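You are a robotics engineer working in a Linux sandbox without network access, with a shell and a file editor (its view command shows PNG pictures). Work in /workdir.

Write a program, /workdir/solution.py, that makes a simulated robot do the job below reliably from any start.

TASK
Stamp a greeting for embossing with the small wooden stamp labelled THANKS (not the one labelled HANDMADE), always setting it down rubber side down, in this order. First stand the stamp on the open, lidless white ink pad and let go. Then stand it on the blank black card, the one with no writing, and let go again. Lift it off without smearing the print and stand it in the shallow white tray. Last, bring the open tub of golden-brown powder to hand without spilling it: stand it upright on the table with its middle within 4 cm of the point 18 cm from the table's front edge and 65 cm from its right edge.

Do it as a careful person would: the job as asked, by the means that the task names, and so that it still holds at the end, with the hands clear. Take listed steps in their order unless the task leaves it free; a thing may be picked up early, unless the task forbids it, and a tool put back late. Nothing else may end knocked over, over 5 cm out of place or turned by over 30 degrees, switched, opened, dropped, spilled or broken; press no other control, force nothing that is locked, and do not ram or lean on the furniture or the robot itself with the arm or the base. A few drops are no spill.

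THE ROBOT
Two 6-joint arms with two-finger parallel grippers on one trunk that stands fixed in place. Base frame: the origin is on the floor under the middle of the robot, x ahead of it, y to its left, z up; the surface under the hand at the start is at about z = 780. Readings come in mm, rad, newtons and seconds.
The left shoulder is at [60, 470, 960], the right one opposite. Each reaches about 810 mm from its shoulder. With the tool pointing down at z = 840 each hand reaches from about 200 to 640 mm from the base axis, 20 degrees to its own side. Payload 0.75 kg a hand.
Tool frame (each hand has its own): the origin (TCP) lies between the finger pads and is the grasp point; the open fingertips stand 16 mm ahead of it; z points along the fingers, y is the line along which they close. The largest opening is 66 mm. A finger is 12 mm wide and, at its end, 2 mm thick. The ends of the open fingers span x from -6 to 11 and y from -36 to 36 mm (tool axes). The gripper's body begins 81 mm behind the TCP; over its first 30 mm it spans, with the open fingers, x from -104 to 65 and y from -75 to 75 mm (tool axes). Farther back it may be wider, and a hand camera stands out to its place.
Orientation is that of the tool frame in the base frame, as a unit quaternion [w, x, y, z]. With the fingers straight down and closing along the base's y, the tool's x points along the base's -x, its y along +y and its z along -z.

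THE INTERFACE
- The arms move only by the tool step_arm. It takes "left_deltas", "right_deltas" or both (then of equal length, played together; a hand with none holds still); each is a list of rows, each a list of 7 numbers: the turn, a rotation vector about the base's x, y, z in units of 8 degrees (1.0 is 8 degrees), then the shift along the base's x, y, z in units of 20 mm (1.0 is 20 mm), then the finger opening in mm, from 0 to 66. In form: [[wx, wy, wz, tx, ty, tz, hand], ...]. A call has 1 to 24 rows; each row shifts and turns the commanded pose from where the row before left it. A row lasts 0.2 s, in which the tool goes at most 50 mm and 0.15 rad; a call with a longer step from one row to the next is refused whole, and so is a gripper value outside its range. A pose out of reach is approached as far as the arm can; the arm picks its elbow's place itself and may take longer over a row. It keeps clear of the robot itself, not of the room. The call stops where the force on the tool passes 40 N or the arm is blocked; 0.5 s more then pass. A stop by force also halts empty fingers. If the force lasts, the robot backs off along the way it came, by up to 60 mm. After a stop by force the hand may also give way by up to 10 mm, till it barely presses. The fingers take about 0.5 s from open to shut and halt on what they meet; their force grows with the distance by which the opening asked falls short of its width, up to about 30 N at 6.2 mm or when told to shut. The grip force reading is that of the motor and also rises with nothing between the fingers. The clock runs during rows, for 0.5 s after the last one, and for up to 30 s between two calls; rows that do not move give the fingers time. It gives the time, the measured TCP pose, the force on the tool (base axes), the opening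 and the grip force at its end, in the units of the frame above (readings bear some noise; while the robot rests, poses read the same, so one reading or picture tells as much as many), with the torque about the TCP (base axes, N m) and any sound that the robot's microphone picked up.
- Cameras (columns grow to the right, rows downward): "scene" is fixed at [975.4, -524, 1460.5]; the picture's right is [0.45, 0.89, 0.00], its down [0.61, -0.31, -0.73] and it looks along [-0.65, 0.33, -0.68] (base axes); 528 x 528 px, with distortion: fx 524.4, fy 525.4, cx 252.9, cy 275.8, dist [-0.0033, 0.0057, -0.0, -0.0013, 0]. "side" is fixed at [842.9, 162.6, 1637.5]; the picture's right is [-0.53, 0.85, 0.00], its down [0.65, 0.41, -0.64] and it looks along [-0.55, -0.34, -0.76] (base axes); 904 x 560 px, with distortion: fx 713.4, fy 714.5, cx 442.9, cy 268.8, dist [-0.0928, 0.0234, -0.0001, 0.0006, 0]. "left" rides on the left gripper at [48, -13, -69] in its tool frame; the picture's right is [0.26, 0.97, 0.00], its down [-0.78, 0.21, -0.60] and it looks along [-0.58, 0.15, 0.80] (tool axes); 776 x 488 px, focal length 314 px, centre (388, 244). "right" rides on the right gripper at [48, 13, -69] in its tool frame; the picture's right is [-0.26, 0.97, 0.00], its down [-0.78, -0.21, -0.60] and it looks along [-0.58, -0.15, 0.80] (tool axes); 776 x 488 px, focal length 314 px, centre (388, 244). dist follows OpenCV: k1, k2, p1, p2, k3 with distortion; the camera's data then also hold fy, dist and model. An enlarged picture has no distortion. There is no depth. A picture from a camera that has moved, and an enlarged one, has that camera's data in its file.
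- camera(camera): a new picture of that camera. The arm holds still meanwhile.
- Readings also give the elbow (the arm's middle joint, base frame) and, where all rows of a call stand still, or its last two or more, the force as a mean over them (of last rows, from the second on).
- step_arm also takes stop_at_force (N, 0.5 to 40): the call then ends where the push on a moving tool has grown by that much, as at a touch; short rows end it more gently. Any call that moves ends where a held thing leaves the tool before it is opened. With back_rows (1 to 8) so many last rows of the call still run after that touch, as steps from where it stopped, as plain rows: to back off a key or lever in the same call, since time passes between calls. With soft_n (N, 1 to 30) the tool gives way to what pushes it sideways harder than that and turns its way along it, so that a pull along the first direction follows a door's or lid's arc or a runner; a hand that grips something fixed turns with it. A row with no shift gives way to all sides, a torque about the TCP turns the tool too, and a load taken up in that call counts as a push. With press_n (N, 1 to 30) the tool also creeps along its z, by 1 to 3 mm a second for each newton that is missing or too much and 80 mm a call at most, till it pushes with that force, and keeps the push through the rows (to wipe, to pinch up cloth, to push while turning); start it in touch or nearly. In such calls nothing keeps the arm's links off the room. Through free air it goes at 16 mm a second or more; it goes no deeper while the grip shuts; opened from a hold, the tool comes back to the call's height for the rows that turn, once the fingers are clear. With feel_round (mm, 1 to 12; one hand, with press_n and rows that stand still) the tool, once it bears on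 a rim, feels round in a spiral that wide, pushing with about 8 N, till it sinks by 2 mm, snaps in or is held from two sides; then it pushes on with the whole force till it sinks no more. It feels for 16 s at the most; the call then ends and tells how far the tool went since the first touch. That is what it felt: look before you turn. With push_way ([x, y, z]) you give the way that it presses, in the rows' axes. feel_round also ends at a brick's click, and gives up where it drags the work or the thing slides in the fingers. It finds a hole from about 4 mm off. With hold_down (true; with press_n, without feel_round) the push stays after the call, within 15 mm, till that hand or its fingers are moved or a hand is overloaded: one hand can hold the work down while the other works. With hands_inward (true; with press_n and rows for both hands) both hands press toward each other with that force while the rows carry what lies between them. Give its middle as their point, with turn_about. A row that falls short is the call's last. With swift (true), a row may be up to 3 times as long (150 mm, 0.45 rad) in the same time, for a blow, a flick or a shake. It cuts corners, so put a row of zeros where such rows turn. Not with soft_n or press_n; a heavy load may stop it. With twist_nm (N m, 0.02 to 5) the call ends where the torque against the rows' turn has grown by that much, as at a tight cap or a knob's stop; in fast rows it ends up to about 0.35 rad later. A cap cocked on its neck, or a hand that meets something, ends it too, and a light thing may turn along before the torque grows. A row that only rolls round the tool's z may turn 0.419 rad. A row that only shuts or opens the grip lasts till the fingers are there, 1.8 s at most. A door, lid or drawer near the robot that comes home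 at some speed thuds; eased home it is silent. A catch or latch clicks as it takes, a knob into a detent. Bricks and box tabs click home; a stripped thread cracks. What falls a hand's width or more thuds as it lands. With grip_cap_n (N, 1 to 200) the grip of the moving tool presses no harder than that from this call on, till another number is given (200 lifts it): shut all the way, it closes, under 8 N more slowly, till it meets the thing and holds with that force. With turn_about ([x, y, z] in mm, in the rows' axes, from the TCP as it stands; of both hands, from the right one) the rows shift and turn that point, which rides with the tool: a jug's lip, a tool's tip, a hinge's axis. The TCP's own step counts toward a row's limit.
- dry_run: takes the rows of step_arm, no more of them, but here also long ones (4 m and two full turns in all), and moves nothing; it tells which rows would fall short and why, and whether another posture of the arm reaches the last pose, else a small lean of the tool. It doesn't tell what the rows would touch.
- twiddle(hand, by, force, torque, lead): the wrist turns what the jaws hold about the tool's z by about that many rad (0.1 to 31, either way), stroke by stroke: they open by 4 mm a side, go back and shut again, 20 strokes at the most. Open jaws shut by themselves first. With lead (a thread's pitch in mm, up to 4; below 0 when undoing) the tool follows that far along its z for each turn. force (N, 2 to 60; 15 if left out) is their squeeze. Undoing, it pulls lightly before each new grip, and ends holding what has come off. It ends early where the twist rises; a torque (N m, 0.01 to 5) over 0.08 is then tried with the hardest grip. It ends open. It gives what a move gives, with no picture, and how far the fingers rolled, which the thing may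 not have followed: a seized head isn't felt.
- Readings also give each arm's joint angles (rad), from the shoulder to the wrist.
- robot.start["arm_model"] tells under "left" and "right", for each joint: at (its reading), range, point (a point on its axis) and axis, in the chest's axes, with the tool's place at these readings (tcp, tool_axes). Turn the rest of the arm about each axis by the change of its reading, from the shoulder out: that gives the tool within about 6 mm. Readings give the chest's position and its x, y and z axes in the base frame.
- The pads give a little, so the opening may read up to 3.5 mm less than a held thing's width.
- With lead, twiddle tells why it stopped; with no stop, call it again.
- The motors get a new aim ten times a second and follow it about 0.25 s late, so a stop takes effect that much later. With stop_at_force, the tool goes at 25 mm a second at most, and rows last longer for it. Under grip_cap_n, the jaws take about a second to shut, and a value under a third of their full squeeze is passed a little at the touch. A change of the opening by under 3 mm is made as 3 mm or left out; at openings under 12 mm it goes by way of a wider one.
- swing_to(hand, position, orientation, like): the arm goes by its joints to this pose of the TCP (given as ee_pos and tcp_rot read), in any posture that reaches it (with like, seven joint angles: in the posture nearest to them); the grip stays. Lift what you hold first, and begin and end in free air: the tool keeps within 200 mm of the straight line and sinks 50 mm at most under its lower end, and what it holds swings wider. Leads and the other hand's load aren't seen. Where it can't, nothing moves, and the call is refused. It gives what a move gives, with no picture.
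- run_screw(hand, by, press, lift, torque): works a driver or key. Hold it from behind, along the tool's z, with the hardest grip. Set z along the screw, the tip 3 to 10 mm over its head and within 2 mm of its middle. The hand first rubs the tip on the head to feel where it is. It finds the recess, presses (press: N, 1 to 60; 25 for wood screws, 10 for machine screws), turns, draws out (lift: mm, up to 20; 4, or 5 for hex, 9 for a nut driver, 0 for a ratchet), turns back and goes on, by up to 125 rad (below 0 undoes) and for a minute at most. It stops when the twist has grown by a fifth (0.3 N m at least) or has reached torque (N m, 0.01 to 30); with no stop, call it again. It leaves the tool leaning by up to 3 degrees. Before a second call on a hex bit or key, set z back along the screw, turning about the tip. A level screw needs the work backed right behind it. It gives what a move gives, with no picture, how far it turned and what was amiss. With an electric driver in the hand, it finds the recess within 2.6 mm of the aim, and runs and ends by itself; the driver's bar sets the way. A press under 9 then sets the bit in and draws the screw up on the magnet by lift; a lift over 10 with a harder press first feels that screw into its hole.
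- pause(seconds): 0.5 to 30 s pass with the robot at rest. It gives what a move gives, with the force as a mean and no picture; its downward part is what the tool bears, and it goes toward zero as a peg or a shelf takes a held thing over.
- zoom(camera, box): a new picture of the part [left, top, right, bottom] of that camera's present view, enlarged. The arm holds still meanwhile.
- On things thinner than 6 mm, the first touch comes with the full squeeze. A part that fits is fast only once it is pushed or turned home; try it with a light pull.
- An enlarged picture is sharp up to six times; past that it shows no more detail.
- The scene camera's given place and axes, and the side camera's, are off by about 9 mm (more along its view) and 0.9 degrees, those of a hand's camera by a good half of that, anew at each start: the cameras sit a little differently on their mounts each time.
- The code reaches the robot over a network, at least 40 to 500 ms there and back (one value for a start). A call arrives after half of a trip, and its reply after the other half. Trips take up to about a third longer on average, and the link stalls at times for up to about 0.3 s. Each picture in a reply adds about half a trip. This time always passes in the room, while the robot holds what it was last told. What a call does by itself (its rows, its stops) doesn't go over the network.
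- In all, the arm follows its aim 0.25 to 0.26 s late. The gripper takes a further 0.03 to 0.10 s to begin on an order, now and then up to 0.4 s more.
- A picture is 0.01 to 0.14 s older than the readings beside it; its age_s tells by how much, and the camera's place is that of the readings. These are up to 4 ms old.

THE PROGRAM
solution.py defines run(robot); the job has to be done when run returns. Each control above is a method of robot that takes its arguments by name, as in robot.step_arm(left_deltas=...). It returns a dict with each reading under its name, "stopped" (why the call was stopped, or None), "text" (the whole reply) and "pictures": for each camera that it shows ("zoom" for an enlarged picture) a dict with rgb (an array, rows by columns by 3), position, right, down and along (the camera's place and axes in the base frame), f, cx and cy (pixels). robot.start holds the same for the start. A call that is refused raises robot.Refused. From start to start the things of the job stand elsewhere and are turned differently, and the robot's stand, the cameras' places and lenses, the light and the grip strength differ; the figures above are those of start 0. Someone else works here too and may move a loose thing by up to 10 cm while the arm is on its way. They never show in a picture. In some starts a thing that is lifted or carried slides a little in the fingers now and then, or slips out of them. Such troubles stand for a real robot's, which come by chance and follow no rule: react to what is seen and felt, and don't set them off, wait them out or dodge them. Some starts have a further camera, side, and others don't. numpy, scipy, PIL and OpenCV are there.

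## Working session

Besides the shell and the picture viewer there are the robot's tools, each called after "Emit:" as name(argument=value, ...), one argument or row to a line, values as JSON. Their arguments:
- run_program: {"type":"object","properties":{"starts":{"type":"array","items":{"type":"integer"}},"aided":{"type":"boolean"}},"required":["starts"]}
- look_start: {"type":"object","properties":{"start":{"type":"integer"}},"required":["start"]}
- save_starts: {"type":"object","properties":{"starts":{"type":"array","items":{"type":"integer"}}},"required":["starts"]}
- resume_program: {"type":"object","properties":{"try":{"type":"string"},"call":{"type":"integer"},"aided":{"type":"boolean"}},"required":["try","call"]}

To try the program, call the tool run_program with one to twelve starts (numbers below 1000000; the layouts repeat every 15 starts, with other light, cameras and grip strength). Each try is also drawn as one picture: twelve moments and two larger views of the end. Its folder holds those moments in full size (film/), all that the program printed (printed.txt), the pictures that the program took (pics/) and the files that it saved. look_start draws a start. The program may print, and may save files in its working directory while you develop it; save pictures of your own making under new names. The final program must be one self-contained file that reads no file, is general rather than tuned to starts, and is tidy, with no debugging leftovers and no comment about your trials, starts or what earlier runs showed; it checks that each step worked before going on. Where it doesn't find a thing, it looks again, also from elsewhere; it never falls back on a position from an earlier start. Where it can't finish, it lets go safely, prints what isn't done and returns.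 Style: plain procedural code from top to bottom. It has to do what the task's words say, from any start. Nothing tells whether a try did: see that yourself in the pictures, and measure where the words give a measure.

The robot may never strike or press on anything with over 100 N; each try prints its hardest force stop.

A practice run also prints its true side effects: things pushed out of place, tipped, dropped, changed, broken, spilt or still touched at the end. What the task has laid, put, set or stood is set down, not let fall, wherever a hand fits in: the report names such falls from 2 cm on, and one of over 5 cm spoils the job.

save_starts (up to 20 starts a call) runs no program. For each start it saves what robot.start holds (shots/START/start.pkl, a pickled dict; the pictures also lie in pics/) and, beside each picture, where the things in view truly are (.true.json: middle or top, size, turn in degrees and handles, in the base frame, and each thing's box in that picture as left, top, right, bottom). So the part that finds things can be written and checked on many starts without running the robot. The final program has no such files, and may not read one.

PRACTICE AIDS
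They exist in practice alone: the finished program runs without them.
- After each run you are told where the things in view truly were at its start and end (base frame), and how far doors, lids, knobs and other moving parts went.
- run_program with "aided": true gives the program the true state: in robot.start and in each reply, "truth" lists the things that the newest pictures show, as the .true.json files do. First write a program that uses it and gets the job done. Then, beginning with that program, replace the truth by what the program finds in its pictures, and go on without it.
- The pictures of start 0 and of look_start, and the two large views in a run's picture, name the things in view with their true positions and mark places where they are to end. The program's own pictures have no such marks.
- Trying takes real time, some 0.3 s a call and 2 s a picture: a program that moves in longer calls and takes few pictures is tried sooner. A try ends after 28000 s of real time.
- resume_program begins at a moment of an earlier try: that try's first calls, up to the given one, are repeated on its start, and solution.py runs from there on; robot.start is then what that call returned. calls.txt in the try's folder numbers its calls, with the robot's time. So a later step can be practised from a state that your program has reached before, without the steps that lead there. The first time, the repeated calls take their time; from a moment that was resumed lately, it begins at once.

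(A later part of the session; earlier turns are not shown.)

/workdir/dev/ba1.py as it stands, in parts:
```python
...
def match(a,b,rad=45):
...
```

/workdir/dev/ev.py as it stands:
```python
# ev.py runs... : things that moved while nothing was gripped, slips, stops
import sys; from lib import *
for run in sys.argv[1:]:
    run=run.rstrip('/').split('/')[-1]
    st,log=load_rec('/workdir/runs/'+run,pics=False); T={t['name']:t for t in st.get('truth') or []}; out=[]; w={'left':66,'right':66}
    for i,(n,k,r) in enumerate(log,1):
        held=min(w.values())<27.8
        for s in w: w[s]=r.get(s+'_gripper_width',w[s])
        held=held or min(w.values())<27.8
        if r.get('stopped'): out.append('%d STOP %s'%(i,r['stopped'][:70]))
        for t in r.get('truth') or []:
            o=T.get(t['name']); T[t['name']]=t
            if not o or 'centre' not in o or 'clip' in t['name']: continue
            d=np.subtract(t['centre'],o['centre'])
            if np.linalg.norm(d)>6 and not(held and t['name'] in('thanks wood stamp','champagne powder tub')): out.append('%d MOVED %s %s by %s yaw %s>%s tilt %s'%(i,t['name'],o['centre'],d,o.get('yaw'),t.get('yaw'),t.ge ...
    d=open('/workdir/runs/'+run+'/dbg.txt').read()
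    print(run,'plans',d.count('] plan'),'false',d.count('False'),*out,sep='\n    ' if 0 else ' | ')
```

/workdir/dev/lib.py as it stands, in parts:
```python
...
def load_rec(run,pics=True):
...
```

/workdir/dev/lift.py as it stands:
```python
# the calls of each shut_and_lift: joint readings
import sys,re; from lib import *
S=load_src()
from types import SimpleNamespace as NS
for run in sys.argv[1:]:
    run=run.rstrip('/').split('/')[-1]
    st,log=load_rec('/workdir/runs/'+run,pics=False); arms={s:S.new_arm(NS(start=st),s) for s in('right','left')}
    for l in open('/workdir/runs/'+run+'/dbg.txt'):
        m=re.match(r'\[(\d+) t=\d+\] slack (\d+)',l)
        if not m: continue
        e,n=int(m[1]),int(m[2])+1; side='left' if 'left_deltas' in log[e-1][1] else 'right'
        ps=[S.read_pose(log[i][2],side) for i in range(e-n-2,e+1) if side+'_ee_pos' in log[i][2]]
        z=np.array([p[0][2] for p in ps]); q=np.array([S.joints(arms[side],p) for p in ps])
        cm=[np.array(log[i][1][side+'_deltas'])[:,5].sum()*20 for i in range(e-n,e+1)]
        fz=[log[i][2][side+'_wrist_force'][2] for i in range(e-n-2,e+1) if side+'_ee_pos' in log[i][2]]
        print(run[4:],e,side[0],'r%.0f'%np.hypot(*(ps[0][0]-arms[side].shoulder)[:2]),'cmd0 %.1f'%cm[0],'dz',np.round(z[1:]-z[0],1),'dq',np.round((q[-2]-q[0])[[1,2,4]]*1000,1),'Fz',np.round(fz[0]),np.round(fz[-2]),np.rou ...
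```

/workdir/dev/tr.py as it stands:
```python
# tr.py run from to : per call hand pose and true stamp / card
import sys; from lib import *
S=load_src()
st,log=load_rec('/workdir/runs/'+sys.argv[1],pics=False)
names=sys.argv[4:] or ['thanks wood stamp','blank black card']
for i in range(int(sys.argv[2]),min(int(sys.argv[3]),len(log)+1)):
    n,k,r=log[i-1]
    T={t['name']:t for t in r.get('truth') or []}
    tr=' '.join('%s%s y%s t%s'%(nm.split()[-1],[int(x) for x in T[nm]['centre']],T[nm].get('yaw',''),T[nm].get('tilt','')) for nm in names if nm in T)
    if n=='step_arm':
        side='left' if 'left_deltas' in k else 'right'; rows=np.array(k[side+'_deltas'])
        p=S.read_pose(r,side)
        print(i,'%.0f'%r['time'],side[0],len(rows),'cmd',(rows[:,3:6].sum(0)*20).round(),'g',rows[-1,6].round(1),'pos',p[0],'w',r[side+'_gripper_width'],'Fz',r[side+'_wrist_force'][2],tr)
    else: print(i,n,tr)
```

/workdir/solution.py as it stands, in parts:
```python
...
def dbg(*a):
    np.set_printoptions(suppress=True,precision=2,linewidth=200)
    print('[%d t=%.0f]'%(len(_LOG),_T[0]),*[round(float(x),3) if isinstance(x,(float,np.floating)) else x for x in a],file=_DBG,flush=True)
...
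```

```bash
cd /workdir; python3 dev/cardlog.py 015_start16 015_start4 015_start8 | cut -c1-120; python3 dev/ev.py runs/015_*; for r in runs/015_*; do grep -c CYCLE $r/dbg.txt; grep -A1 "grasped" $r/dbg.txt | grep -c label; grep -A2 grasped $r/dbg.txt | grep "slid" | awk '{print $0}' | sed -E 's/.*slid \[([^]]*)\].*/\1/' | awk '{printf "%.0f ",$3}'; echo; done
```

```text
015_start16
  104 r open card [ 0.  -0.5] max 1.0 stamp [351. -20. 796.] [ 0.  0. -2.] 0.0 tilt 1 0
  128 l shut card [-1.  1.] max 1.0 stamp [351. -20. 794.] [ 3. -4. 19.] 0.0 tilt 0 2
  152 l open card [0. 0.] max 0.0 stamp [351. -20. 796.] [ 0.  0. -2.] 0.0 tilt 1 0
  171 l shut card [-1.   -0.25] max 1.0 stamp [351. -20. 794.] [ 2. -4. 18.] 0.0 tilt 0 2
  200 l open card [0.   0.25] max 1.0 stamp [347. -19. 796.] [ 0.  0. -2.] 1.0 tilt 1 0
  222 r shut card [-1.  0.] max 1.0 stamp [347. -19. 794.] [ 2.  4. 17.] 0.0 tilt 0 2
  242 r open card [-0.5 -1. ] max 1.0 stamp [352. -19. 796.] [ 0. -1. -2.] 0.0 tilt 1 0
  268 l shut card [1. 0.] max 1.0 stamp [352. -20. 794.] [ 3. -3. 18.] 0.0 tilt 0 2
  292 l open card [-0.25  0.5 ] max 1.0 stamp [350. -22. 796.] [-1.  0. -2.] -1.0 tilt 1 0
  294  card [ 0.25 -0.25] max 1.0 stamp [349. -22. 794.] [0. 0. 0.] 0.0 tilt 0 0
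  315 l shut card [0.   1.75] max 2.0 stamp [349. -22. 794.] [ 3. -4. 20.] 0.0 tilt 0 2
  354 l open card [-0.5 -0.5] max 1.0 stamp [350. -20. 796.] [-1. -1. -2.] -2.0 tilt 2 0
  382 l shut card [0. 0.] max 0.0 stamp [349. -21. 794.] [ 4. -4. 16.] 0.0 tilt 0 2
  398 l open card [0.  0.5] max 1.0 stamp [350. -22. 796.] [ 0.  0. -2.] 0.0 tilt 1 0
  418 l shut card [3.5 1. ] max 5.0 stamp [350. -22. 794.] [ 3. -4. 18.] 0.0 tilt 0 2
  446 l open card [-1.  1.] max 1.0 stamp [352. -22. 796.] [-1.  1. -2.] -1.0 tilt 1 0
  465 l shut card [ 0.5 -0.5] max 1.0 stamp [351. -21. 794.] [ 3. -4. 18.] 0.0 tilt 0 2
  485 l open card [-0.5  0. ] max 82.0 stamp [348. -19. 794.] [0. 0. 0.] -1.0 tilt 2 0
  507 r shut card [0. 0.] max 0.0 stamp [348. -19. 794.] [ 2.  6. 17.] 0.0 tilt 0 3
  523 r open card [-0.5 -1. ] max 83.0 stamp [351. -20. 797.] [-1. -1. -3.] 0.0 tilt 1 0
  544 l shut card [0. 0.] max 82.0 stamp [350. -21. 794.] [ 2. -5. 17.] 1.0 tilt 0 2
  565 l open card [-0.5   0.75] max 1.0 stamp [348. -22. 796.] [-1.  1. -2.] 0.0 tilt 1 0
015_start4
  118 r open card [-1.  -0.5] max 1.0 stamp [451. -67. 796.] [-1. -1. -2.] 0.0 tilt 1 0
  147 r shut card [2. 0.] max 2.0 stamp [450. -68. 794.] [ 5.  3. 14.] 0.0 tilt 0 2
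  162 r open card [0. 0.] max 0.0 stamp [453. -68. 795.] [-1.  0. -1.] 1.0 tilt 1 0
  189 l shut card [0. 0.] max 0.0 stamp [452. -68. 794.] [ 5. -3. 20.] 0.0 tilt 0 2
  204 l open card [0. 0.] max 0.0 stamp [450. -69. 794.] [0. 0. 0.] 0.0 tilt 1 0
  228 r shut card [4.5 2.5] max 5.0 stamp [450. -69. 794.] [ 7.  4. 13.] 1.0 tilt 0 1
  253 r open card [-0.5 -1. ] max 1.0 stamp [452. -70. 796.] [ 0. -1. -2.] 0.0 tilt 1 0
  279 r shut card [-4.5  1.5] max 5.0 stamp [451. -71. 794.] [ 4.  4. 20.] 0.0 tilt 0 2
  293 r open card [0. 0.] max 0.0 stamp [453. -70. 797.] [ 0. -1. -3.] 0.0 tilt 0 0
  318 l shut card [0. 0.] max 0.0 stamp [453. -71. 794.] [ 3. -3. 16.] -1.0 tilt 0 1
  354 l open card [0.5 0.5] max 1.0 stamp [449. -70. 796.] [ 0.  1. -2.] 0.0 tilt 2 0
  378 r shut card [0. 0.] max 0.0 stamp [449. -69. 794.] [ 5.  3. 15.] 0.0 tilt 0 2
  478 l open card [0. 0.] max 0.0 stamp [449. -70. 794.] [-1.  0.  0.] 0.0 tilt 2 0
  496 l shut card [1.   0.75] max 1.0 stamp [448. -70. 794.] [ 3. -2. 15.] 0.0 tilt 0 1
  516 l open card [0.   0.25] max 1.0 stamp [450. -72. 796.] [ 1.  1. -2.] -1.0 tilt 1 0
  536 l shut card [0. 0.] max 0.0 stamp [451. -71. 794.] [ 2. -3. 15.] 0.0 tilt 0 1
  550 l open card [0. 0.] max 0.0 stamp [449. -71. 795.] [ 1.  1. -1.] -1.0 tilt 2 0
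  565 l shut card [1.  0.5] max 1.0 stamp [450. -70. 794.] [ 2. -3. 17.] 0.0 tilt 0 1
  579 l open card [0. 0.] max 0.0 stamp [452. -70. 795.] [ 0.  1. -1.] 0.0 tilt 1 0
015_start8
  118 r open card [-1.  0.] max 1.0 stamp [352. -66. 797.] [-2. -1. -3.] 1.0 tilt 1 0
  146 l shut card [0. 0.] max 0.0 stamp [350. -67. 794.] [ 1. -4. 16.] 0.0 tilt 0 1
  163 l open card [-0.5  0.5] max 1.0 stamp [352. -69. 796.] [ 0.  1. -2.] -2.0 tilt 1 0
  183 l shut card [0. 0.] max 0.0 stamp [352. -68. 794.] [ 2. -5. 17.] 1.0 tilt 0 2
  203 l open card [0.   0.25] max 1.0 stamp [350. -70. 794.] [0. 0. 0.] 0.0 tilt 1 0
  224 r shut card [0. 0.] max 0.0 stamp [350. -70. 794.] [ 2.  4. 17.] 0.0 tilt 0 2
  240 r open card [-1.  -0.5] max 2.0 stamp [351. -68. 797.] [-2. -1. -3.] 2.0 tilt 2 0
  265 l shut card [0. 0.] max 0.0 stamp [349. -69. 794.] [ 1. -3. 14.] 0.0 tilt 0 1
  287 l open card [0.  0.5] max 1.0 stamp [352. -71. 795.] [ 0.  1. -1.] 0.0 tilt 1 0
  305 l shut card [0.   0.25] max 1.0 stamp [352. -70. 794.] [ 1. -3. 15.] 0.0 tilt 0 1
  326 l open card [0. 0.] max 0.0 stamp [352. -69. 795.] [ 0.  0. -1.] 0.0 tilt 1 0
  342 l shut card [ 0.   -0.25] max 1.0 stamp [352. -69. 794.] [ 2. -3. 14.] 0.0 tilt 0 1
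  358 l open card [0. 0.] max 0.0 stamp [351. -68. 794.] [-1.  0.  0.] 0.0 tilt 1 0
  376 l shut card [-0.5  -0.25] max 1.0 stamp [350. -68. 794.] [ 3. -5. 17.] 0.0 tilt 0 2
  397 l open card [0. 0.] max 0.0 stamp [351. -71. 795.] [-1.  1. -1.] 0.0 tilt 1 0
  415 l shut card [0.5 0.5] max 1.0 stamp [350. -70. 794.] [ 3. -4. 16.] 0.0 tilt 0 2
  433 l open card [-0.25  0.  ] max 1.0 stamp [350. -69. 796.] [-1.  1. -2.] 0.0 tilt 1 0
  453 r shut card [0.25 0.25] max 1.0 stamp [349. -68. 794.] [ 3.  5. 16.] 0.0 tilt 0 2
  472 r open card [-0.5  -0.75] max 1.0 stamp [353. -69. 796.] [-1. -1. -2.] 0.0 tilt 1 0
  499 l shut card [0.5  0.25] max 1.0 stamp [352. -70. 794.] [ 2. -1.  3.] 0.0 tilt 0 0
  519 l open card [0.25 0.25] max 1.0 stamp [353. -69. 795.] [ 0.  1. -1.] -1.0 tilt 1 0
015_start16 | plans | 1 | false | 1
015_start4 | plans | 2 | false | 4 | 45 MOVED thanks wood stamp [489.0, -222.0, 793.0] by [ 40. -41.   0.] yaw -13.0>-18.0 tilt 0
015_start8 | plans | 2 | false | 3 | 45 MOVED thanks wood stamp [373.0, -288.0, 793.0] by [33. 44.  0.] yaw -44.0>-47.0 tilt 0 | 46 MOVED thanks wood stamp [406.0, -244.0, 793.0] by [4. 5. 0.] yaw -47.0>-47.0 tilt 0
11
12
0 -0 -1 -4 -1 -4 -4 -5 -5 -5 -8 -4 
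11
12
-4 -0 -3 -4 -11 -2 -6 -6 -0 -5 -8 -4 
11
12
-0 0 -8 -6 -4 -8 -3 0 -3 -3 -3 -0 
```

```bash
cd /workdir && python3 dev/lift.py runs/015_* | cut -c1-150; for a in "015_start16 418" "015_start4 228" "015_start4 279" "015_start8 499"; do set -- $a; echo == $a; awk -v e=$2 '{i=substr($1,2)+0; if (i>=e-14 && i<=e+1) print}' runs/$1/dbg.txt | tail -6 | cut -c1-130; python3 dev/tr.py $1 $(($2-2)) $(($2+2)) | cut -c1-170; done
```

```text
start16 127 l r564 cmd0 8.3 dz [-1.2 -1.7 -1.7 -1.5 -1.3 -0.8 -0.6  0.8 20.4] dq [-5.6  7.5 -5.3] Fz 6.0 -7.0 -7.0
start16 170 l r562 cmd0 17.6 dz [ 0.   0.  -0.2  0.1  1.   3.  21.2] dq [-5.8 -0.5  8.3] Fz 5.0 -7.0 -10.0
start16 221 r r537 cmd0 13.7 dz [-0.4 -0.4  0.2  0.3  0.4  0.5 18.8] dq [-2.4  1.8  4. ] Fz 4.0 -8.0 -8.0
start16 267 l r565 cmd0 12.5 dz [ 0.  -0.1  0.   0.2 -0.3 -0.8 -0.4  3.  21.7] dq [-8.4  4.4 -2.1] Fz 4.0 -8.0 -8.0
start16 314 l r567 cmd0 17.7 dz [ 0.4  0.5  0.7 -0.3  0.1  1.5 23.1] dq [-8.5 11.5 -7.5] Fz 4.0 -8.0 -4.0
start16 381 l r565 cmd0 18.8 dz [-0.2 -0.7 -0.5  0.6  2.   3.5 21.5] dq [-8.2  4.  -2. ] Fz 2.0 -8.0 -7.0
start16 417 l r563 cmd0 17.5 dz [ 0.2  0.1  0.3  1.1  3.1 22.5] dq [-5.8  1.2 -2.8] Fz 5.0 -7.0 -8.0
start16 464 l r561 cmd0 17.6 dz [-0.1  0.1  0.1  0.5  1.2  3.  23. ] dq [-5.9  0.   3. ] Fz 4.0 -10.0 -7.0
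start16 506 r r537 cmd0 13.0 dz [-0.3 -0.2 -0.1  0.5  1.   0.9  1.2  4.1 25.7] dq [-8.7  3.6 -2.4] Fz 5.0 -7.0 -6.0
start16 543 l r561 cmd0 17.0 dz [ 0.   0.5  0.9  0.9  3.9 21.1] dq [-6.8 -0.9 -3.6] Fz 3.0 -7.0 -8.0
start4 146 r r555 cmd0 -0.8 dz [ 2.8 17.3] dq [-2.6 -4.8  3.2] Fz -6.0 -5.0 -6.0
start4 188 l r665 cmd0 10.5 dz [-2.7 -3.2 -2.2 -2.  -1.2 -0.4  0.1  0.6  0.8  2.   4.2 25.1] dq [-5.9 -0.2  0. ] Fz 4.0 -6.0 -6.0
start4 227 r r557 cmd0 16.8 dz [ 1.3  1.6  1.9  2.2  2.6  3.1 24.5] dq [-2.  -7.1  3.3] Fz 5.0 -7.0 -7.0
start4 278 r r554 cmd0 -0.8 dz [ 0.3  0.5  1.1  1.5 22.5] dq [-2.4 -0.5  2.7] Fz -3.0 -8.0 -5.0
start4 317 l r667 cmd0 18.4 dz [ 0.7  0.8  1.   1.5  2.   2.5  4.   4.5  5.  23.2] dq [-3.8 -8.2  5.1] Fz 3.0 -8.0 -8.0
start4 377 r r560 cmd0 18.4 dz [ 0.3  0.5  0.7  1.9 20.7] dq [-4.9  3.5 -3.6] Fz 3.0 -6.0 -6.0
start4 495 l r663 cmd0 21.1 dz [ 0.7  1.3  1.5  1.4  4.4 20.3] dq [-4.7 -0.6 -9.6] Fz 3.0 -5.0 -8.0
start4 535 l r665 cmd0 21.4 dz [ 1.6  1.8  2.4  2.6  2.7  2.9  7.5 23.1] dq [-10.8  -0.5  -0.2] Fz 4.0 -5.0 -7.0
start4 564 l r662 cmd0 21.5 dz [ 0.2  1.3  1.2  3.9 22.3] dq [-4.3 -2.  -1.6] Fz 4.0 -7.0 -7.0
start8 145 l r592 cmd0 17.5 dz [ 0.2  0.6  0.9  1.6  1.9  2.3  3.5  6.8 23. ] dq [-10.7  -0.9  -1.2] Fz 4.0 -7.0 -8.0
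start8 182 l r593 cmd0 18.7 dz [ 0.4  0.6  0.9  1.2  2.4  2.8  4.6 22.6] dq [-5.8 -3.7  0.7] Fz 4.0 -7.0 -8.0
start8 223 r r491 cmd0 11.9 dz [ 0.2  0.5  0.6  1.   2.6 20.5] dq [-4.5 -1.6  1. ] Fz 3.0 -6.0 -8.0
start8 264 l r594 cmd0 19.0 dz [ 0.2  0.6  1.4  1.8  2.2  2.7  7.6 21.7] dq [-13.3   0.6   0.7] Fz 3.0 -5.0 -9.0
start8 304 l r601 cmd0 19.1 dz [ 0.5  0.7  0.8  1.5  2.  18. ] dq [-0.7 -5.7  6.6] Fz 4.0 -6.0 -9.0
start8 341 l r601 cmd0 18.5 dz [-0.3 -0.5 -0.3 14.1] dq [-1.1  3.   2.7] Fz 2.0 -7.0 -6.0
start8 375 l r602 cmd0 21.6 dz [ 0.2  0.8  2.1  2.4  2.9 20.6] dq [-3.  -3.7  4.7] Fz 4.0 -6.0 -5.0
start8 414 l r599 cmd0 18.6 dz [ 0.8  1.   1.7  2.1  2.9 19.5] dq [-1.2 -6.4  1.4] Fz 4.0 -7.0 -8.0
start8 452 r r494 cmd0 13.5 dz [ 0.5  0.5  0.4  2.8 20.2] dq [-5.5 -1.   1.2] Fz 3.0 -8.0 -8.0
start8 498 l r608 cmd0 -1.3 dz [0.1 3.1] dq [-0.2  0.1  0.3] Fz -3.0 -1.0 -8.0
== 015_start16 418
[412 t=456] label 0.952 [350.31 -21.98 807.39] 102.461 0.414
[412 t=456] centre [-0.87  0.02  0.04] 0.131
[417 t=460] slack 4
[418 t=462] # grasped 26.9 TRUE [353.0, -26.0, 812.0] 103.0 2
[419 t=462] label 0.96 [353.37 -25.56 825.25] 102.046 2.038
[419 t=462] slid [ 1.11 -0.28 -4.93] [ 0.81  0.07 -0.02] 26.9
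416 459 l 1 cmd [ 0. -0.  2.] g 50.0 pos [352.7 -10.9 804.9] w 49.9 Fz -9.5 stamp[350, -22, 794] y103.0 t0 card[347, -18, 780] y t
417 460 l 1 cmd [ 0. -0.  2.] g 50.0 pos [353.2 -11.4 806.9] w 49.9 Fz -7.1 stamp[350, -22, 794] y103.0 t0 card[347, -18, 780] y t
418 462 l 7 cmd [ 3. -4. 20.] g 0.0 pos [355.2 -15.7 826.3] w 26.9 Fz -7.8 stamp[353, -26, 812] y103.0 t2 card[350, -18, 780] y t
419 camera stamp[353, -26, 812] y103.0 t2 card[350, -18, 780] y t
== 015_start4 228
[221 t=340] label 0.947 [445.4  -64.33 806.35] 114.012 0.394
[221 t=340] centre [-0.96 -0.38 -1.19] -0.276
[227 t=347] slack 5
[228 t=349] # grasped 27.0 TRUE [457.0, -65.0, 807.0] 114.0 1
[229 t=349] label 0.938 [451.83 -59.87 819.77] 114.652 1.778
[229 t=349] slid [ -0.51   0.44 -11.14] [ 1.14 -0.3   0.58] 27.0
226 346 r 1 cmd [0. 0. 2.] g 50.0 pos [452.1 -71.8 805.9] w 49.7 Fz -7.5 stamp[450, -69, 794] y113.0 t0 card[451, -70, 780] y t
227 347 r 1 cmd [0. 0. 2.] g 50.0 pos [452.3 -71.7 806.4] w 49.7 Fz -7.3 stamp[450, -69, 794] y113.0 t0 card[451, -70, 780] y t
228 349 r 7 cmd [ 3.  3. 20.] g 0.0 pos [457.3 -67.8 827.8] w 27.0 Fz -6.6 stamp[457, -65, 807] y114.0 t1 card[455, -68, 780] y t
229 camera stamp[457, -65, 807] y114.0 t1 card[455, -68, 780] y t
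== 015_start4 279
[274 t=403] label 0.993 [446.88 -67.48 806.82] 73.879 0.229
[274 t=403] centre [ 0.25 -0.25 -1.98] -0.158
[278 t=408] slack 3
[279 t=410] # grasped 26.7 TRUE [455.0, -67.0, 814.0] 73.0 2
[280 t=410] label 0.989 [450.49 -63.08 827.36] 73.852 1.992
[280 t=410] slid [-0.24  0.28 -1.83] [-0.06  0.38 -0.04] 26.7
277 407 r 1 cmd [0. 0. 2.] g 50.0 pos [449.7 -75.7 802.2] w 50.0 Fz -6.7 stamp[451, -71, 794] y73.0 t0 card[455, -69, 780] y t
278 408 r 1 cmd [0. 0. 2.] g 50.0 pos [449.4 -76.  802.6] w 50.0 Fz -8.0 stamp[451, -71, 794] y73.0 t0 card[455, -69, 780] y t
279 410 r 7 cmd [ 3.  3. 20.] g 0.0 pos [453.8 -71.5 823.6] w 26.7 Fz -4.8 stamp[455, -67, 814] y73.0 t2 card[451, -67, 780] y t
280 camera stamp[455, -67, 814] y73.0 t2 card[451, -67, 780] y t
== 015_start8 499
[497 t=611] label 0.949 [358.28 -71.24 806.34] -98.202 0.422
[497 t=611] centre [ 2.04 -0.32  0.34] 0.028
[498 t=612] slack 0
[499 t=614] # grasped 26.7 TRUE [354.0, -71.0, 797.0] -97.0 0
[500 t=614] label 0.945 [359.53 -72.55 809.49] -98.337 0.555
[500 t=614] slid [ 0.27  0.33 -0.14] [-0.09 -0.38 -0.17] 26.7
497 camera stamp[352, -70, 794] y-97.0 t0 card[347, -69, 780] y t
498 612 l 1 cmd [ 2.  0. -1.] g 50.0 pos [364.  -56.3 813.4] w 49.8 Fz -1.3 stamp[352, -70, 794] y-97.0 t0 card[347, -69, 780] y t
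499 614 l 7 cmd [ 3. -3. 20.] g 0.0 pos [364.6 -57.3 816.4] w 26.7 Fz -8.3 stamp[354, -71, 797] y-97.0 t0 card[347, -69, 780] y t
500 camera stamp[354, -71, 797] y-97.0 t0 card[347, -69, 780] y t
```

```bash
cd /workdir && for r in 008 009 010 011; do echo == $r; grep -n -E "grip_cap|set_grip\(arm, [^W]|arm.grip = " runs/${r}_start0/solution.py | cut -c1-140; done; cat > dev/lift2.py <<'EOF'
# direct joint readings in each lift
import sys,re; from lib import *
for run in sys.argv[1:]:
    run=run.rstrip('/').split('/')[-1]
    st,log=load_rec('/workdir/runs/'+run,pics=False)
    for l in open('/workdir/runs/'+run+'/dbg.txt'):
        m=re.match(r'\[(\d+) t=\d+\] slack (\d+)',l)
        if not m: continue
        e,n=int(m[1]),int(m[2])+1; side='left' if 'left_deltas' in log[e-1][1] else 'right'
        q=np.array([log[i][2][side+'_joint angles'] for i in range(e-n-2,e+1) if side+'_ee_pos' in log[i][2]])
        d=np.round((q[1:]-q[0])*1000).astype(int)
        print(run[4:],e,side[0],'sh',d[:,1],'el',d[:,3],'waist',d[-2:,0],'wr',d[-2:,4:].ravel())
EOF
python3 dev/lift2.py runs/015_*; python3 - <<'EOF'
import pickle
st,log=pickle.load(open('/workdir/runs/015_start8/rec.pkl','rb'))
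print({k:v for k,v in log[496][2].items() if k not in('truth',)})
EOF
```

```text
== 008
313:def set_grip(arm, *openings):
315:        arm.grip = opening
938:    set_grip(arm, min(arm.width + 6, opening), opening)
950:    set_grip(arm, opening)
975:    set_grip(arm, width + 4, width, 0)
1106:    set_grip(arm, 28)
1114:    set_grip(arm, 13, 7, 0)
== 009
313:def set_grip(arm, *openings):
315:        arm.grip = opening
941:    set_grip(arm, min(arm.width + 6, opening), opening)
953:    set_grip(arm, opening)
978:    set_grip(arm, width + 4, width, 0)
1106:    set_grip(arm, 28)
1114:    set_grip(arm, 13, 7, 0)
== 010
317:def set_grip(arm, *openings):
319:        arm.grip = opening
963:    arm.grip = 0
971:    set_grip(arm, opening)
981:    set_grip(arm, opening)
1129:    set_grip(arm, 28)
1137:    set_grip(arm, 13, 7, 0)
== 011
317:def set_grip(arm, *openings):
319:        arm.grip = opening
970:    arm.grip = 0
978:    set_grip(arm, opening)
988:    set_grip(arm, opening)
1137:    set_grip(arm, 28)
1145:    set_grip(arm, 13, 7, 0)
start16 127 l sh [  0   0   0   0  -1  -1  -1  -5 -40] el [2 5 4 4 4 4 4 5 4] waist [0 0] wr [-2 -4 -7 -7 -4 -3]
start16 170 l sh [  0   0  -2  -2  -4  -7 -37] el [ 0  0  2  2  2  2 -5] waist [0 0] wr [ 7  4 -7  0 12 -9]
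start16 221 r sh [  0   0  -2  -2  -2  -2 -35] el [ 0  0  0  0  0  0 -1] waist [0 0] wr [-3  7  2 -3  7  0]
start16 267 l sh [  2   0   0   0   0   0  -2  -7 -40] el [0 0 0 0 4 4 4 4 2] waist [0 0] wr [-1 -1  0 -5  4  2]
start16 314 l sh [  0   0   0  -4  -4  -4 -41] el [-1 -1 -1  7  7  2 -1] waist [0 0] wr [ 6  0  0  4  3 -2]
start16 381 l sh [  0  -2  -2  -3  -5  -9 -37] el [ 0  1  1  1  1  1 -2] waist [0 0] wr [ 0  0  0 -1  3  2]
start16 417 l sh [  0   0   0  -2  -5 -40] el [-2 -2  0  0  0 -2] waist [0 2] wr [-5  0  0 -5  4 -2]
start16 464 l sh [  0   0  -2  -2  -3  -5 -40] el [ 0  0  0 -2 -2 -2 -4] waist [0 0] wr [ 7  6 -8  3  9 -1]
start16 506 r sh [  0   0   0   0   0  -2  -2  -7 -49] el [0 0 0 0 1 1 1 1 3] waist [2 0] wr [-4 -2  2 -4 -2  5]
start16 543 l sh [  2   0   0   0  -7 -37] el [-2 -2 -2 -2  0  0] waist [ 0 -2] wr [  4  -5 -10   0  -4  -3]
start4 146 r sh [ -1 -24] el [ -9 -14] waist [0 0] wr [ 0  5  0 -5  3  0]
start4 188 l sh [  1   0   0   0  -2  -2  -2  -2  -4  -4  -7 -37] el [ 7  9  7  9  5  4  4  4  4  0  2 -2] waist [-2 -2] wr [ 7 -3 -7 -4 -3  5]
start4 227 r sh [  0   0   0  -2  -2  -2 -41] el [-4 -4 -4 -6 -6 -6 -7] waist [0 0] wr [-2  2 -4  0  2 -2]
start4 278 r sh [  0   0  -2  -2 -39] el [ 1  1  1  0 -2] waist [0 0] wr [ 2  2  0  3  0 -2]
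start4 317 l sh [  0  -2  -2  -2  -4  -4  -4  -5  -5 -31] el [ -4  -4  -4  -4  -6  -7  -9  -9  -9 -11] waist [0 0] wr [-5  7  3 -3 12  1]
start4 377 r sh [  0  -2  -2  -4 -39] el [0 0 0 0 2] waist [-2 -2] wr [ 6  0 -2  7 -3 -6]
start4 495 l sh [  0   0  -2  -2  -3 -28] el [-1 -1  0  0 -1 -1] waist [-2 -2] wr [ 2 -7 -2  2  0  0]
start4 535 l sh [  0   0   0  -2  -4  -5 -11 -33] el [-6 -6 -6 -6 -1 -1 -1 -5] waist [0 0] wr [ 3  1 -3  3  7 -3]
start4 564 l sh [  0   0   0  -5 -33] el [-2 -2  0  0  0] waist [0 0] wr [ 1 -3  6  1  2  4]
start8 145 l sh [  0   0   0  -2  -2  -2  -3 -10 -38] el [-2 -2 -2 -2 -2 -3 -3 -2 -2] waist [0 0] wr [-1 -2  0  0  5  0]
start8 182 l sh [  0   0  -2  -2  -2  -4  -6 -37] el [-1 -1 -1 -1 -5 -5 -5 -5] waist [0 0] wr [ 0  3  2 -4  3  5]
start8 223 r sh [  0   0   0  -2  -5 -42] el [-2 -2 -2 -2 -2 -4] waist [-3 -3] wr [ 3  0 -5  5  2 -5]
start8 264 l sh [  0   0   0  -2  -2  -2 -12 -37] el [-2 -2 -4 -4 -5 -5 -2 -2] waist [0 0] wr [2 2 5 2 7 5]
start8 304 l sh [  0   0   0  -1  -1 -28] el [-1 -3 -3 -3 -3 -5] waist [-2 -2] wr [ 7  5 -7  4  7 -7]
start8 341 l sh [  0   0   0 -23] el [ 0  2  0 -4] waist [ 0 -1] wr [ 5  5 -4  5  7 -4]
start8 375 l sh [  0   0   0   0  -2 -30] el [-3 -3 -7 -7 -7 -9] waist [0 0] wr [5 9 0 3 6 0]
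start8 414 l sh [  2   0   0   0   0 -26] el [ -5  -5  -5  -7  -7 -11] waist [ 0 -2] wr [3 4 5 3 4 3]
start8 452 r sh [  2   0   0  -5 -38] el [-2 -2 -2 -2 -2] waist [0 0] wr [-3  0  6  5  1 -1]
start8 498 l sh [0 0] el [  0 -10] waist [ 0 -2] wr [ 0  0  2 -2 10  7]
{'stopped': None, 'text': 'taken', 'taken': '', 'pictures': {'left': {'position': array([360. ,  23.1, 843.4]), 'right': array([ 0.952 ,  0.1481, -0.2679]), 'down': array([ 0.3016, -0.3031,  0.904 ]), 'along': array([ 0.0526, -0.9414, -0.3332]), 'f': 313.6, 'cx': 388.0, 'cy': 244.0, 'age_s': 0.134}}}
```

```bash
cd /workdir && python3 dev/cardlog.py 008_start0 008_start4 009_start0 009_start4 010_start0 010_start4 011_start0 011_start4| cut -c1-110 | head -120
```

```text
008_start0
008_start4
009_start0
  105  card [-11.25  -7.75] max 14.0 stamp [ 402. -118.  799.] [ 0. -2. -6.] 0.0 tilt 1 1
  106  card [-0.25 -0.75] max 2.0 stamp [ 402. -120.  793.] [-1.  0.  0.] 0.0 tilt 1 1
  108 r open card [ 0.75 -1.  ] max 3.0 stamp [ 401. -120.  793.] [1. 0. 2.] 0.0 tilt 1 8
  129  card [2.   1.25] max 3.0 stamp [ 402. -120.  795.] [ 1.  1. -1.] -1.0 tilt 8 3
  130 r shut card [1. 0.] max 4.0 stamp [ 403. -119.  794.] [0. 0. 0.] 1.0 tilt 3 2
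009_start4
  96  card [ 0.   -0.25] max 1.0 stamp [452. -69. 801.] [-1. -2. -8.] 0.0 tilt 1 1
  100 r open card [-0.5   1.25] max 2.0 stamp [450. -70. 793.] [0. 0. 1.] 2.0 tilt 1 0
  122  card [ 0.5  -0.25] max 1.0 stamp [450. -70. 794.] [1. 0. 0.] -1.0 tilt 0 0
  123 l shut card [-1.   -0.75] max 1.0 stamp [451. -70. 794.] [-1. -1.  0.] 0.0 tilt 0 0
  124  card [-10.   -1.5] max 10.0 stamp [450. -71. 794.] [1. 1. 0.] 0.0 tilt 0 0
010_start0
  92 r open card [0. 0.] max 0.0 stamp [ 402. -117.  794.] [0. 0. 0.] 0.0 tilt 0 0
  106 r shut card [0. 0.] max 0.0 stamp [ 402. -117.  794.] [ 3.  6. 19.] 0.0 tilt 0 2
  117 r open card [-0.25 -0.5 ] max 1.0 stamp [ 401. -117.  794.] [-1. -1.  0.] 0.0 tilt 1 0
  132 r shut card [ 4.75 -0.5 ] max 6.0 stamp [ 400. -118.  794.] [ 6.  6. 23.] 0.0 tilt 0 3
  140 r open card [-0.5  0. ] max 1.0 stamp [ 402. -120.  795.] [ 0.  0. -1.] 0.0 tilt 1 0
  155 r shut card [0. 0.] max 0.0 stamp [ 402. -120.  794.] [ 5.  4. 22.] -1.0 tilt 0 3
  167 r open card [0.25 0.  ] max 1.0 stamp [ 398. -121.  794.] [0. 0. 0.] 0.0 tilt 1 0
  186 r shut card [0. 0.] max 0.0 stamp [ 398. -121.  794.] [ 5.  2. 19.] 0.0 tilt 0 2
  194  card [-0.25  0.  ] max 1.0 stamp [ 401. -118.  795.] [-1.  0. -1.] 0.0 tilt 0 0
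  195 r open card [-0.25  0.  ] max 1.0 stamp [ 400. -118.  794.] [ 0. -1.  0.] 1.0 tilt 0 0
  212 r shut card [ 0.   -0.25] max 1.0 stamp [ 400. -119.  794.] [ 4.  6. 20.] 0.0 tilt 0 2
  224  card [-0.25  0.  ] max 1.0 stamp [ 400. -117.  796.] [-1. -2. -2.] 0.0 tilt 1 1
  225 r open card [2.75 1.  ] max 3.0 stamp [ 399. -119.  794.] [0. 1. 0.] 0.0 tilt 1 0
  239 r shut card [1.75 0.75] max 2.0 stamp [ 399. -118.  794.] [ 7.  6. 24.] 0.0 tilt 0 3
  251 r open card [-0.5   0.25] max 1.0 stamp [ 401. -119.  795.] [-1. -1. -1.] -1.0 tilt 1 0
010_start4
  89  card [0.  0.5] max 1.0 stamp [451. -69. 800.] [-1. -1. -6.] 0.0 tilt 0 1
  90 r open card [ 0. -1.] max 1.0 stamp [450. -70. 794.] [ 0. -1.  0.] -1.0 tilt 1 0
  101 r shut card [0.5 0.5] max 1.0 stamp [450. -71. 794.] [ 5.  4. 23.] 0.0 tilt 0 2
  108 r open card [ 0.   -0.25] max 1.0 stamp [449. -70. 794.] [0. 0. 0.] 0.0 tilt 1 0
  109  card [0.   0.25] max 1.0 stamp [449. -70. 794.] [0. 0. 0.] 0.0 tilt 0 0
  119 r shut card [ 1.   -0.25] max 1.0 stamp [449. -70. 794.] [ 6.  4. 23.] 0.0 tilt 0 2
  127  card [15.75  2.25] max 19.0 stamp [449. -69. 796.] [-1. -1. -2.] -1.0 tilt 0 1
  128 r open card [23.75  5.  ] max 29.0 stamp [448. -70. 794.] [ 0.  0. -1.] 1.0 tilt 1 1
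  146 r shut card [-0.25  0.  ] max 1.0 stamp [448. -70. 793.] [ 4.  4. 18.] -1.0 tilt 1 3
  159 r open card [0.75 0.  ] max 1.0 stamp [473. -80. 912.] [  46.   91. -119.] 197.0 tilt 20 0
011_start0
  114 r open card [-0.5 -0.5] max 1.0 stamp [ 402. -119.  796.] [-1. -1. -2.] -1.0 tilt 1 0
  133 r shut card [-0.75  0.  ] max 1.0 stamp [ 401. -120.  794.] [ 3.  4. 18.] 0.0 tilt 0 2
  142 r open card [0. 0.] max 0.0 stamp [ 398. -122.  795.] [ 0.  0. -1.] 0.0 tilt 1 0
  156 r shut card [0. 0.] max 0.0 stamp [ 398. -122.  794.] [ 3.  5. 19.] 0.0 tilt 0 2
  165 r open card [-0.75 -0.5 ] max 2.0 stamp [ 400. -118.  796.] [ 0. -1. -2.] 0.0 tilt 1 0
  179 r shut card [0. 0.] max 0.0 stamp [ 400. -119.  794.] [ 2.  5. 17.] 0.0 tilt 0 2
  190 r open card [ 0.5 -0.5] max 1.0 stamp [ 402. -118.  796.] [ 1. -1. -2.] 0.0 tilt 0 0
  204 r shut card [-1.  0.] max 1.0 stamp [ 403. -119.  794.] [ 3.  6. 19.] 0.0 tilt 0 2
  214 r open card [ 0.  -0.5] max 1.0 stamp [ 402. -120.  796.] [ 0.  0. -2.] 0.0 tilt 0 0
  231 r shut card [0. 0.] max 0.0 stamp [ 402. -120.  794.] [ 5.  3. 19.] 0.0 tilt 0 2
  241 r open card [-0.25  0.  ] max 1.0 stamp [ 401. -118.  796.] [ 0. -1. -2.] 0.0 tilt 1 0
  264 r shut card [-0.5  0. ] max 1.0 stamp [ 401. -119.  794.] [ 4.  5. 21.] 0.0 tilt 0 2
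  277 r open card [-0.25  0.  ] max 1.0 stamp [ 404. -118.  796.] [-1.  0. -2.] 0.0 tilt 0 0
  295 r shut card [0. 0.] max 0.0 stamp [ 403. -118.  794.] [ 5.  3. 17.] 0.0 tilt 0 2
  316 r open card [0. 0.] max 0.0 stamp [ 399. -119.  797.] [ 0.  1. -3.] 0.0 tilt 0 0
  334 r shut card [-0.5  0. ] max 1.0 stamp [ 399. -118.  794.] [ 3.  5. 20.] 0.0 tilt 0 2
  358 r open card [-0.5 -0.5] max 1.0 stamp [ 397. -120.  796.] [ 0. -1. -2.] -1.0 tilt 1 0
  387 r shut card [-0.5  0. ] max 1.0 stamp [ 397. -121.  794.] [ 4.  4. 19.] 0.0 tilt 0 2
  396 r open card [ 0.  -0.5] max 1.0 stamp [ 399. -118.  796.] [ 0.  0. -2.] 1.0 tilt 0 0
  412 r shut card [0.  0.5] max 1.0 stamp [ 399. -118.  794.] [ 4.  4. 20.] 0.0 tilt 0 2
  422 r open card [-0.5 -1. ] max 1.0 stamp [ 401. -120.  796.] [-1.  0. -2.] 0.0 tilt 1 0
  438 r shut card [-0.5  0. ] max 1.0 stamp [ 400. -120.  794.] [ 5.  5. 22.] 0.0 tilt 0 3
  448 r open card [-0.5  0. ] max 1.0 stamp [ 399. -117.  796.] [ 0.  0. -2.] 0.0 tilt 1 0
011_start4
  106 r open card [-1.  -0.5] max 1.0 stamp [453. -68. 797.] [-1. -1. -3.] 0.0 tilt 1 0
  122 r shut card [0.25 0.  ] max 1.0 stamp [452. -69. 794.] [ 3.  3. 20.] 0.0 tilt 0 2
  134 r open card [-0.25 -1.  ] max 1.0 stamp [452. -68. 797.] [-1. -1. -3.] 0.0 tilt 1 0
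  149 r shut card [0. 0.] max 0.0 stamp [451. -69. 794.] [ 4.  4. 18.] 0.0 tilt 0 2
  167 r open card [-1.25  0.5 ] max 3.0 stamp [450. -71. 797.] [-1.  0. -3.] 2.0 tilt 1 0
  187 r shut card [-0.25 -0.25] max 1.0 stamp [449. -71. 794.] [ 3.  5. 19.] 0.0 tilt 0 2
  195  card [ 0.25 -0.25] max 1.0 stamp [452. -69. 795.] [ 0.  0. -1.] 0.0 tilt 1 1
  196 r open card [0.  0.5] max 1.0 stamp [452. -69. 794.] [0. 1. 0.] -1.0 tilt 1 0
  197  card [0.   0.25] max 1.0 stamp [452. -68. 794.] [0. 0. 0.] 0.0 tilt 0 0
  209 r shut card [0. 0.] max 0.0 stamp [452. -68. 794.] [ 5.  4. 19.] 1.0 tilt 0 2
  221 r open card [ 0.   -0.75] max 1.0 stamp [451. -71. 795.] [ 0.  0. -1.] 0.0 tilt 1 0
  238 r shut card [1.25 0.  ] max 2.0 stamp [451. -71. 794.] [ 5.  4. 20.] 0.0 tilt 0 2
  248 r open card [-0.25  0.  ] max 1.0 stamp [452. -68. 797.] [ 0.  0. -3.] 0.0 tilt 0 0
  263 r shut card [-0.5  0. ] max 1.0 stamp [452. -68. 794.] [ 3.  3. 21.] 0.0 tilt 0 2
  277 r open card [-0.25 -0.5 ] max 1.0 stamp [450. -68. 796.] [ 0. -1. -2.] 0.0 tilt 1 0
  299 r shut card [0. 0.] max 0.0 stamp [450. -69. 794.] [ 3.  3. 15.] 0.0 tilt 0 1
  310 r open card [ 0.25 -0.25] max 1.0 stamp [451. -70. 794.] [0. 0. 0.] 1.0 tilt 1 0
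  329 r shut card [0. 0.] max 0.0 stamp [451. -70. 794.] [ 4.  4. 20.] 0.0 tilt 0 2
  338 r open card [-0.25 -0.25] max 1.0 stamp [451. -69. 796.] [-1. -1. -2.] -1.0 tilt 1 0
  357 r shut card [ 1.5 -0.5] max 2.0 stamp [450. -70. 794.] [ 4.  4. 21.] 0.0 tilt 0 2
  366 r open card [-0.25  0.  ] max 1.0 stamp [451. -69. 795.] [ 0. -1. -1.] 0.0 tilt 1 0
  381 r shut card [0. 0.] max 0.0 stamp [451. -70. 794.] [ 5.  4. 21.] 0.0 tilt 0 2
  391 r open card [-0.75 -0.5 ] max 1.0 stamp [452. -68. 797.] [-1. -1. -3.] -1.0 tilt 1 0
  400  card [0.25 0.  ] max 1.0 stamp [451. -69. 794.] [0. 0. 0.] 0.0 tilt 0 0
  406 r shut card [ 0.75 -0.5 ] max 1.0 stamp [451. -69. 794.] [ 5.  4. 21.] 0.0 tilt 0 2
  415 r open card [-1.  0.] max 1.0 stamp [451. -69. 797.] [-1.  0. -3.] 0.0 tilt 1 0
```

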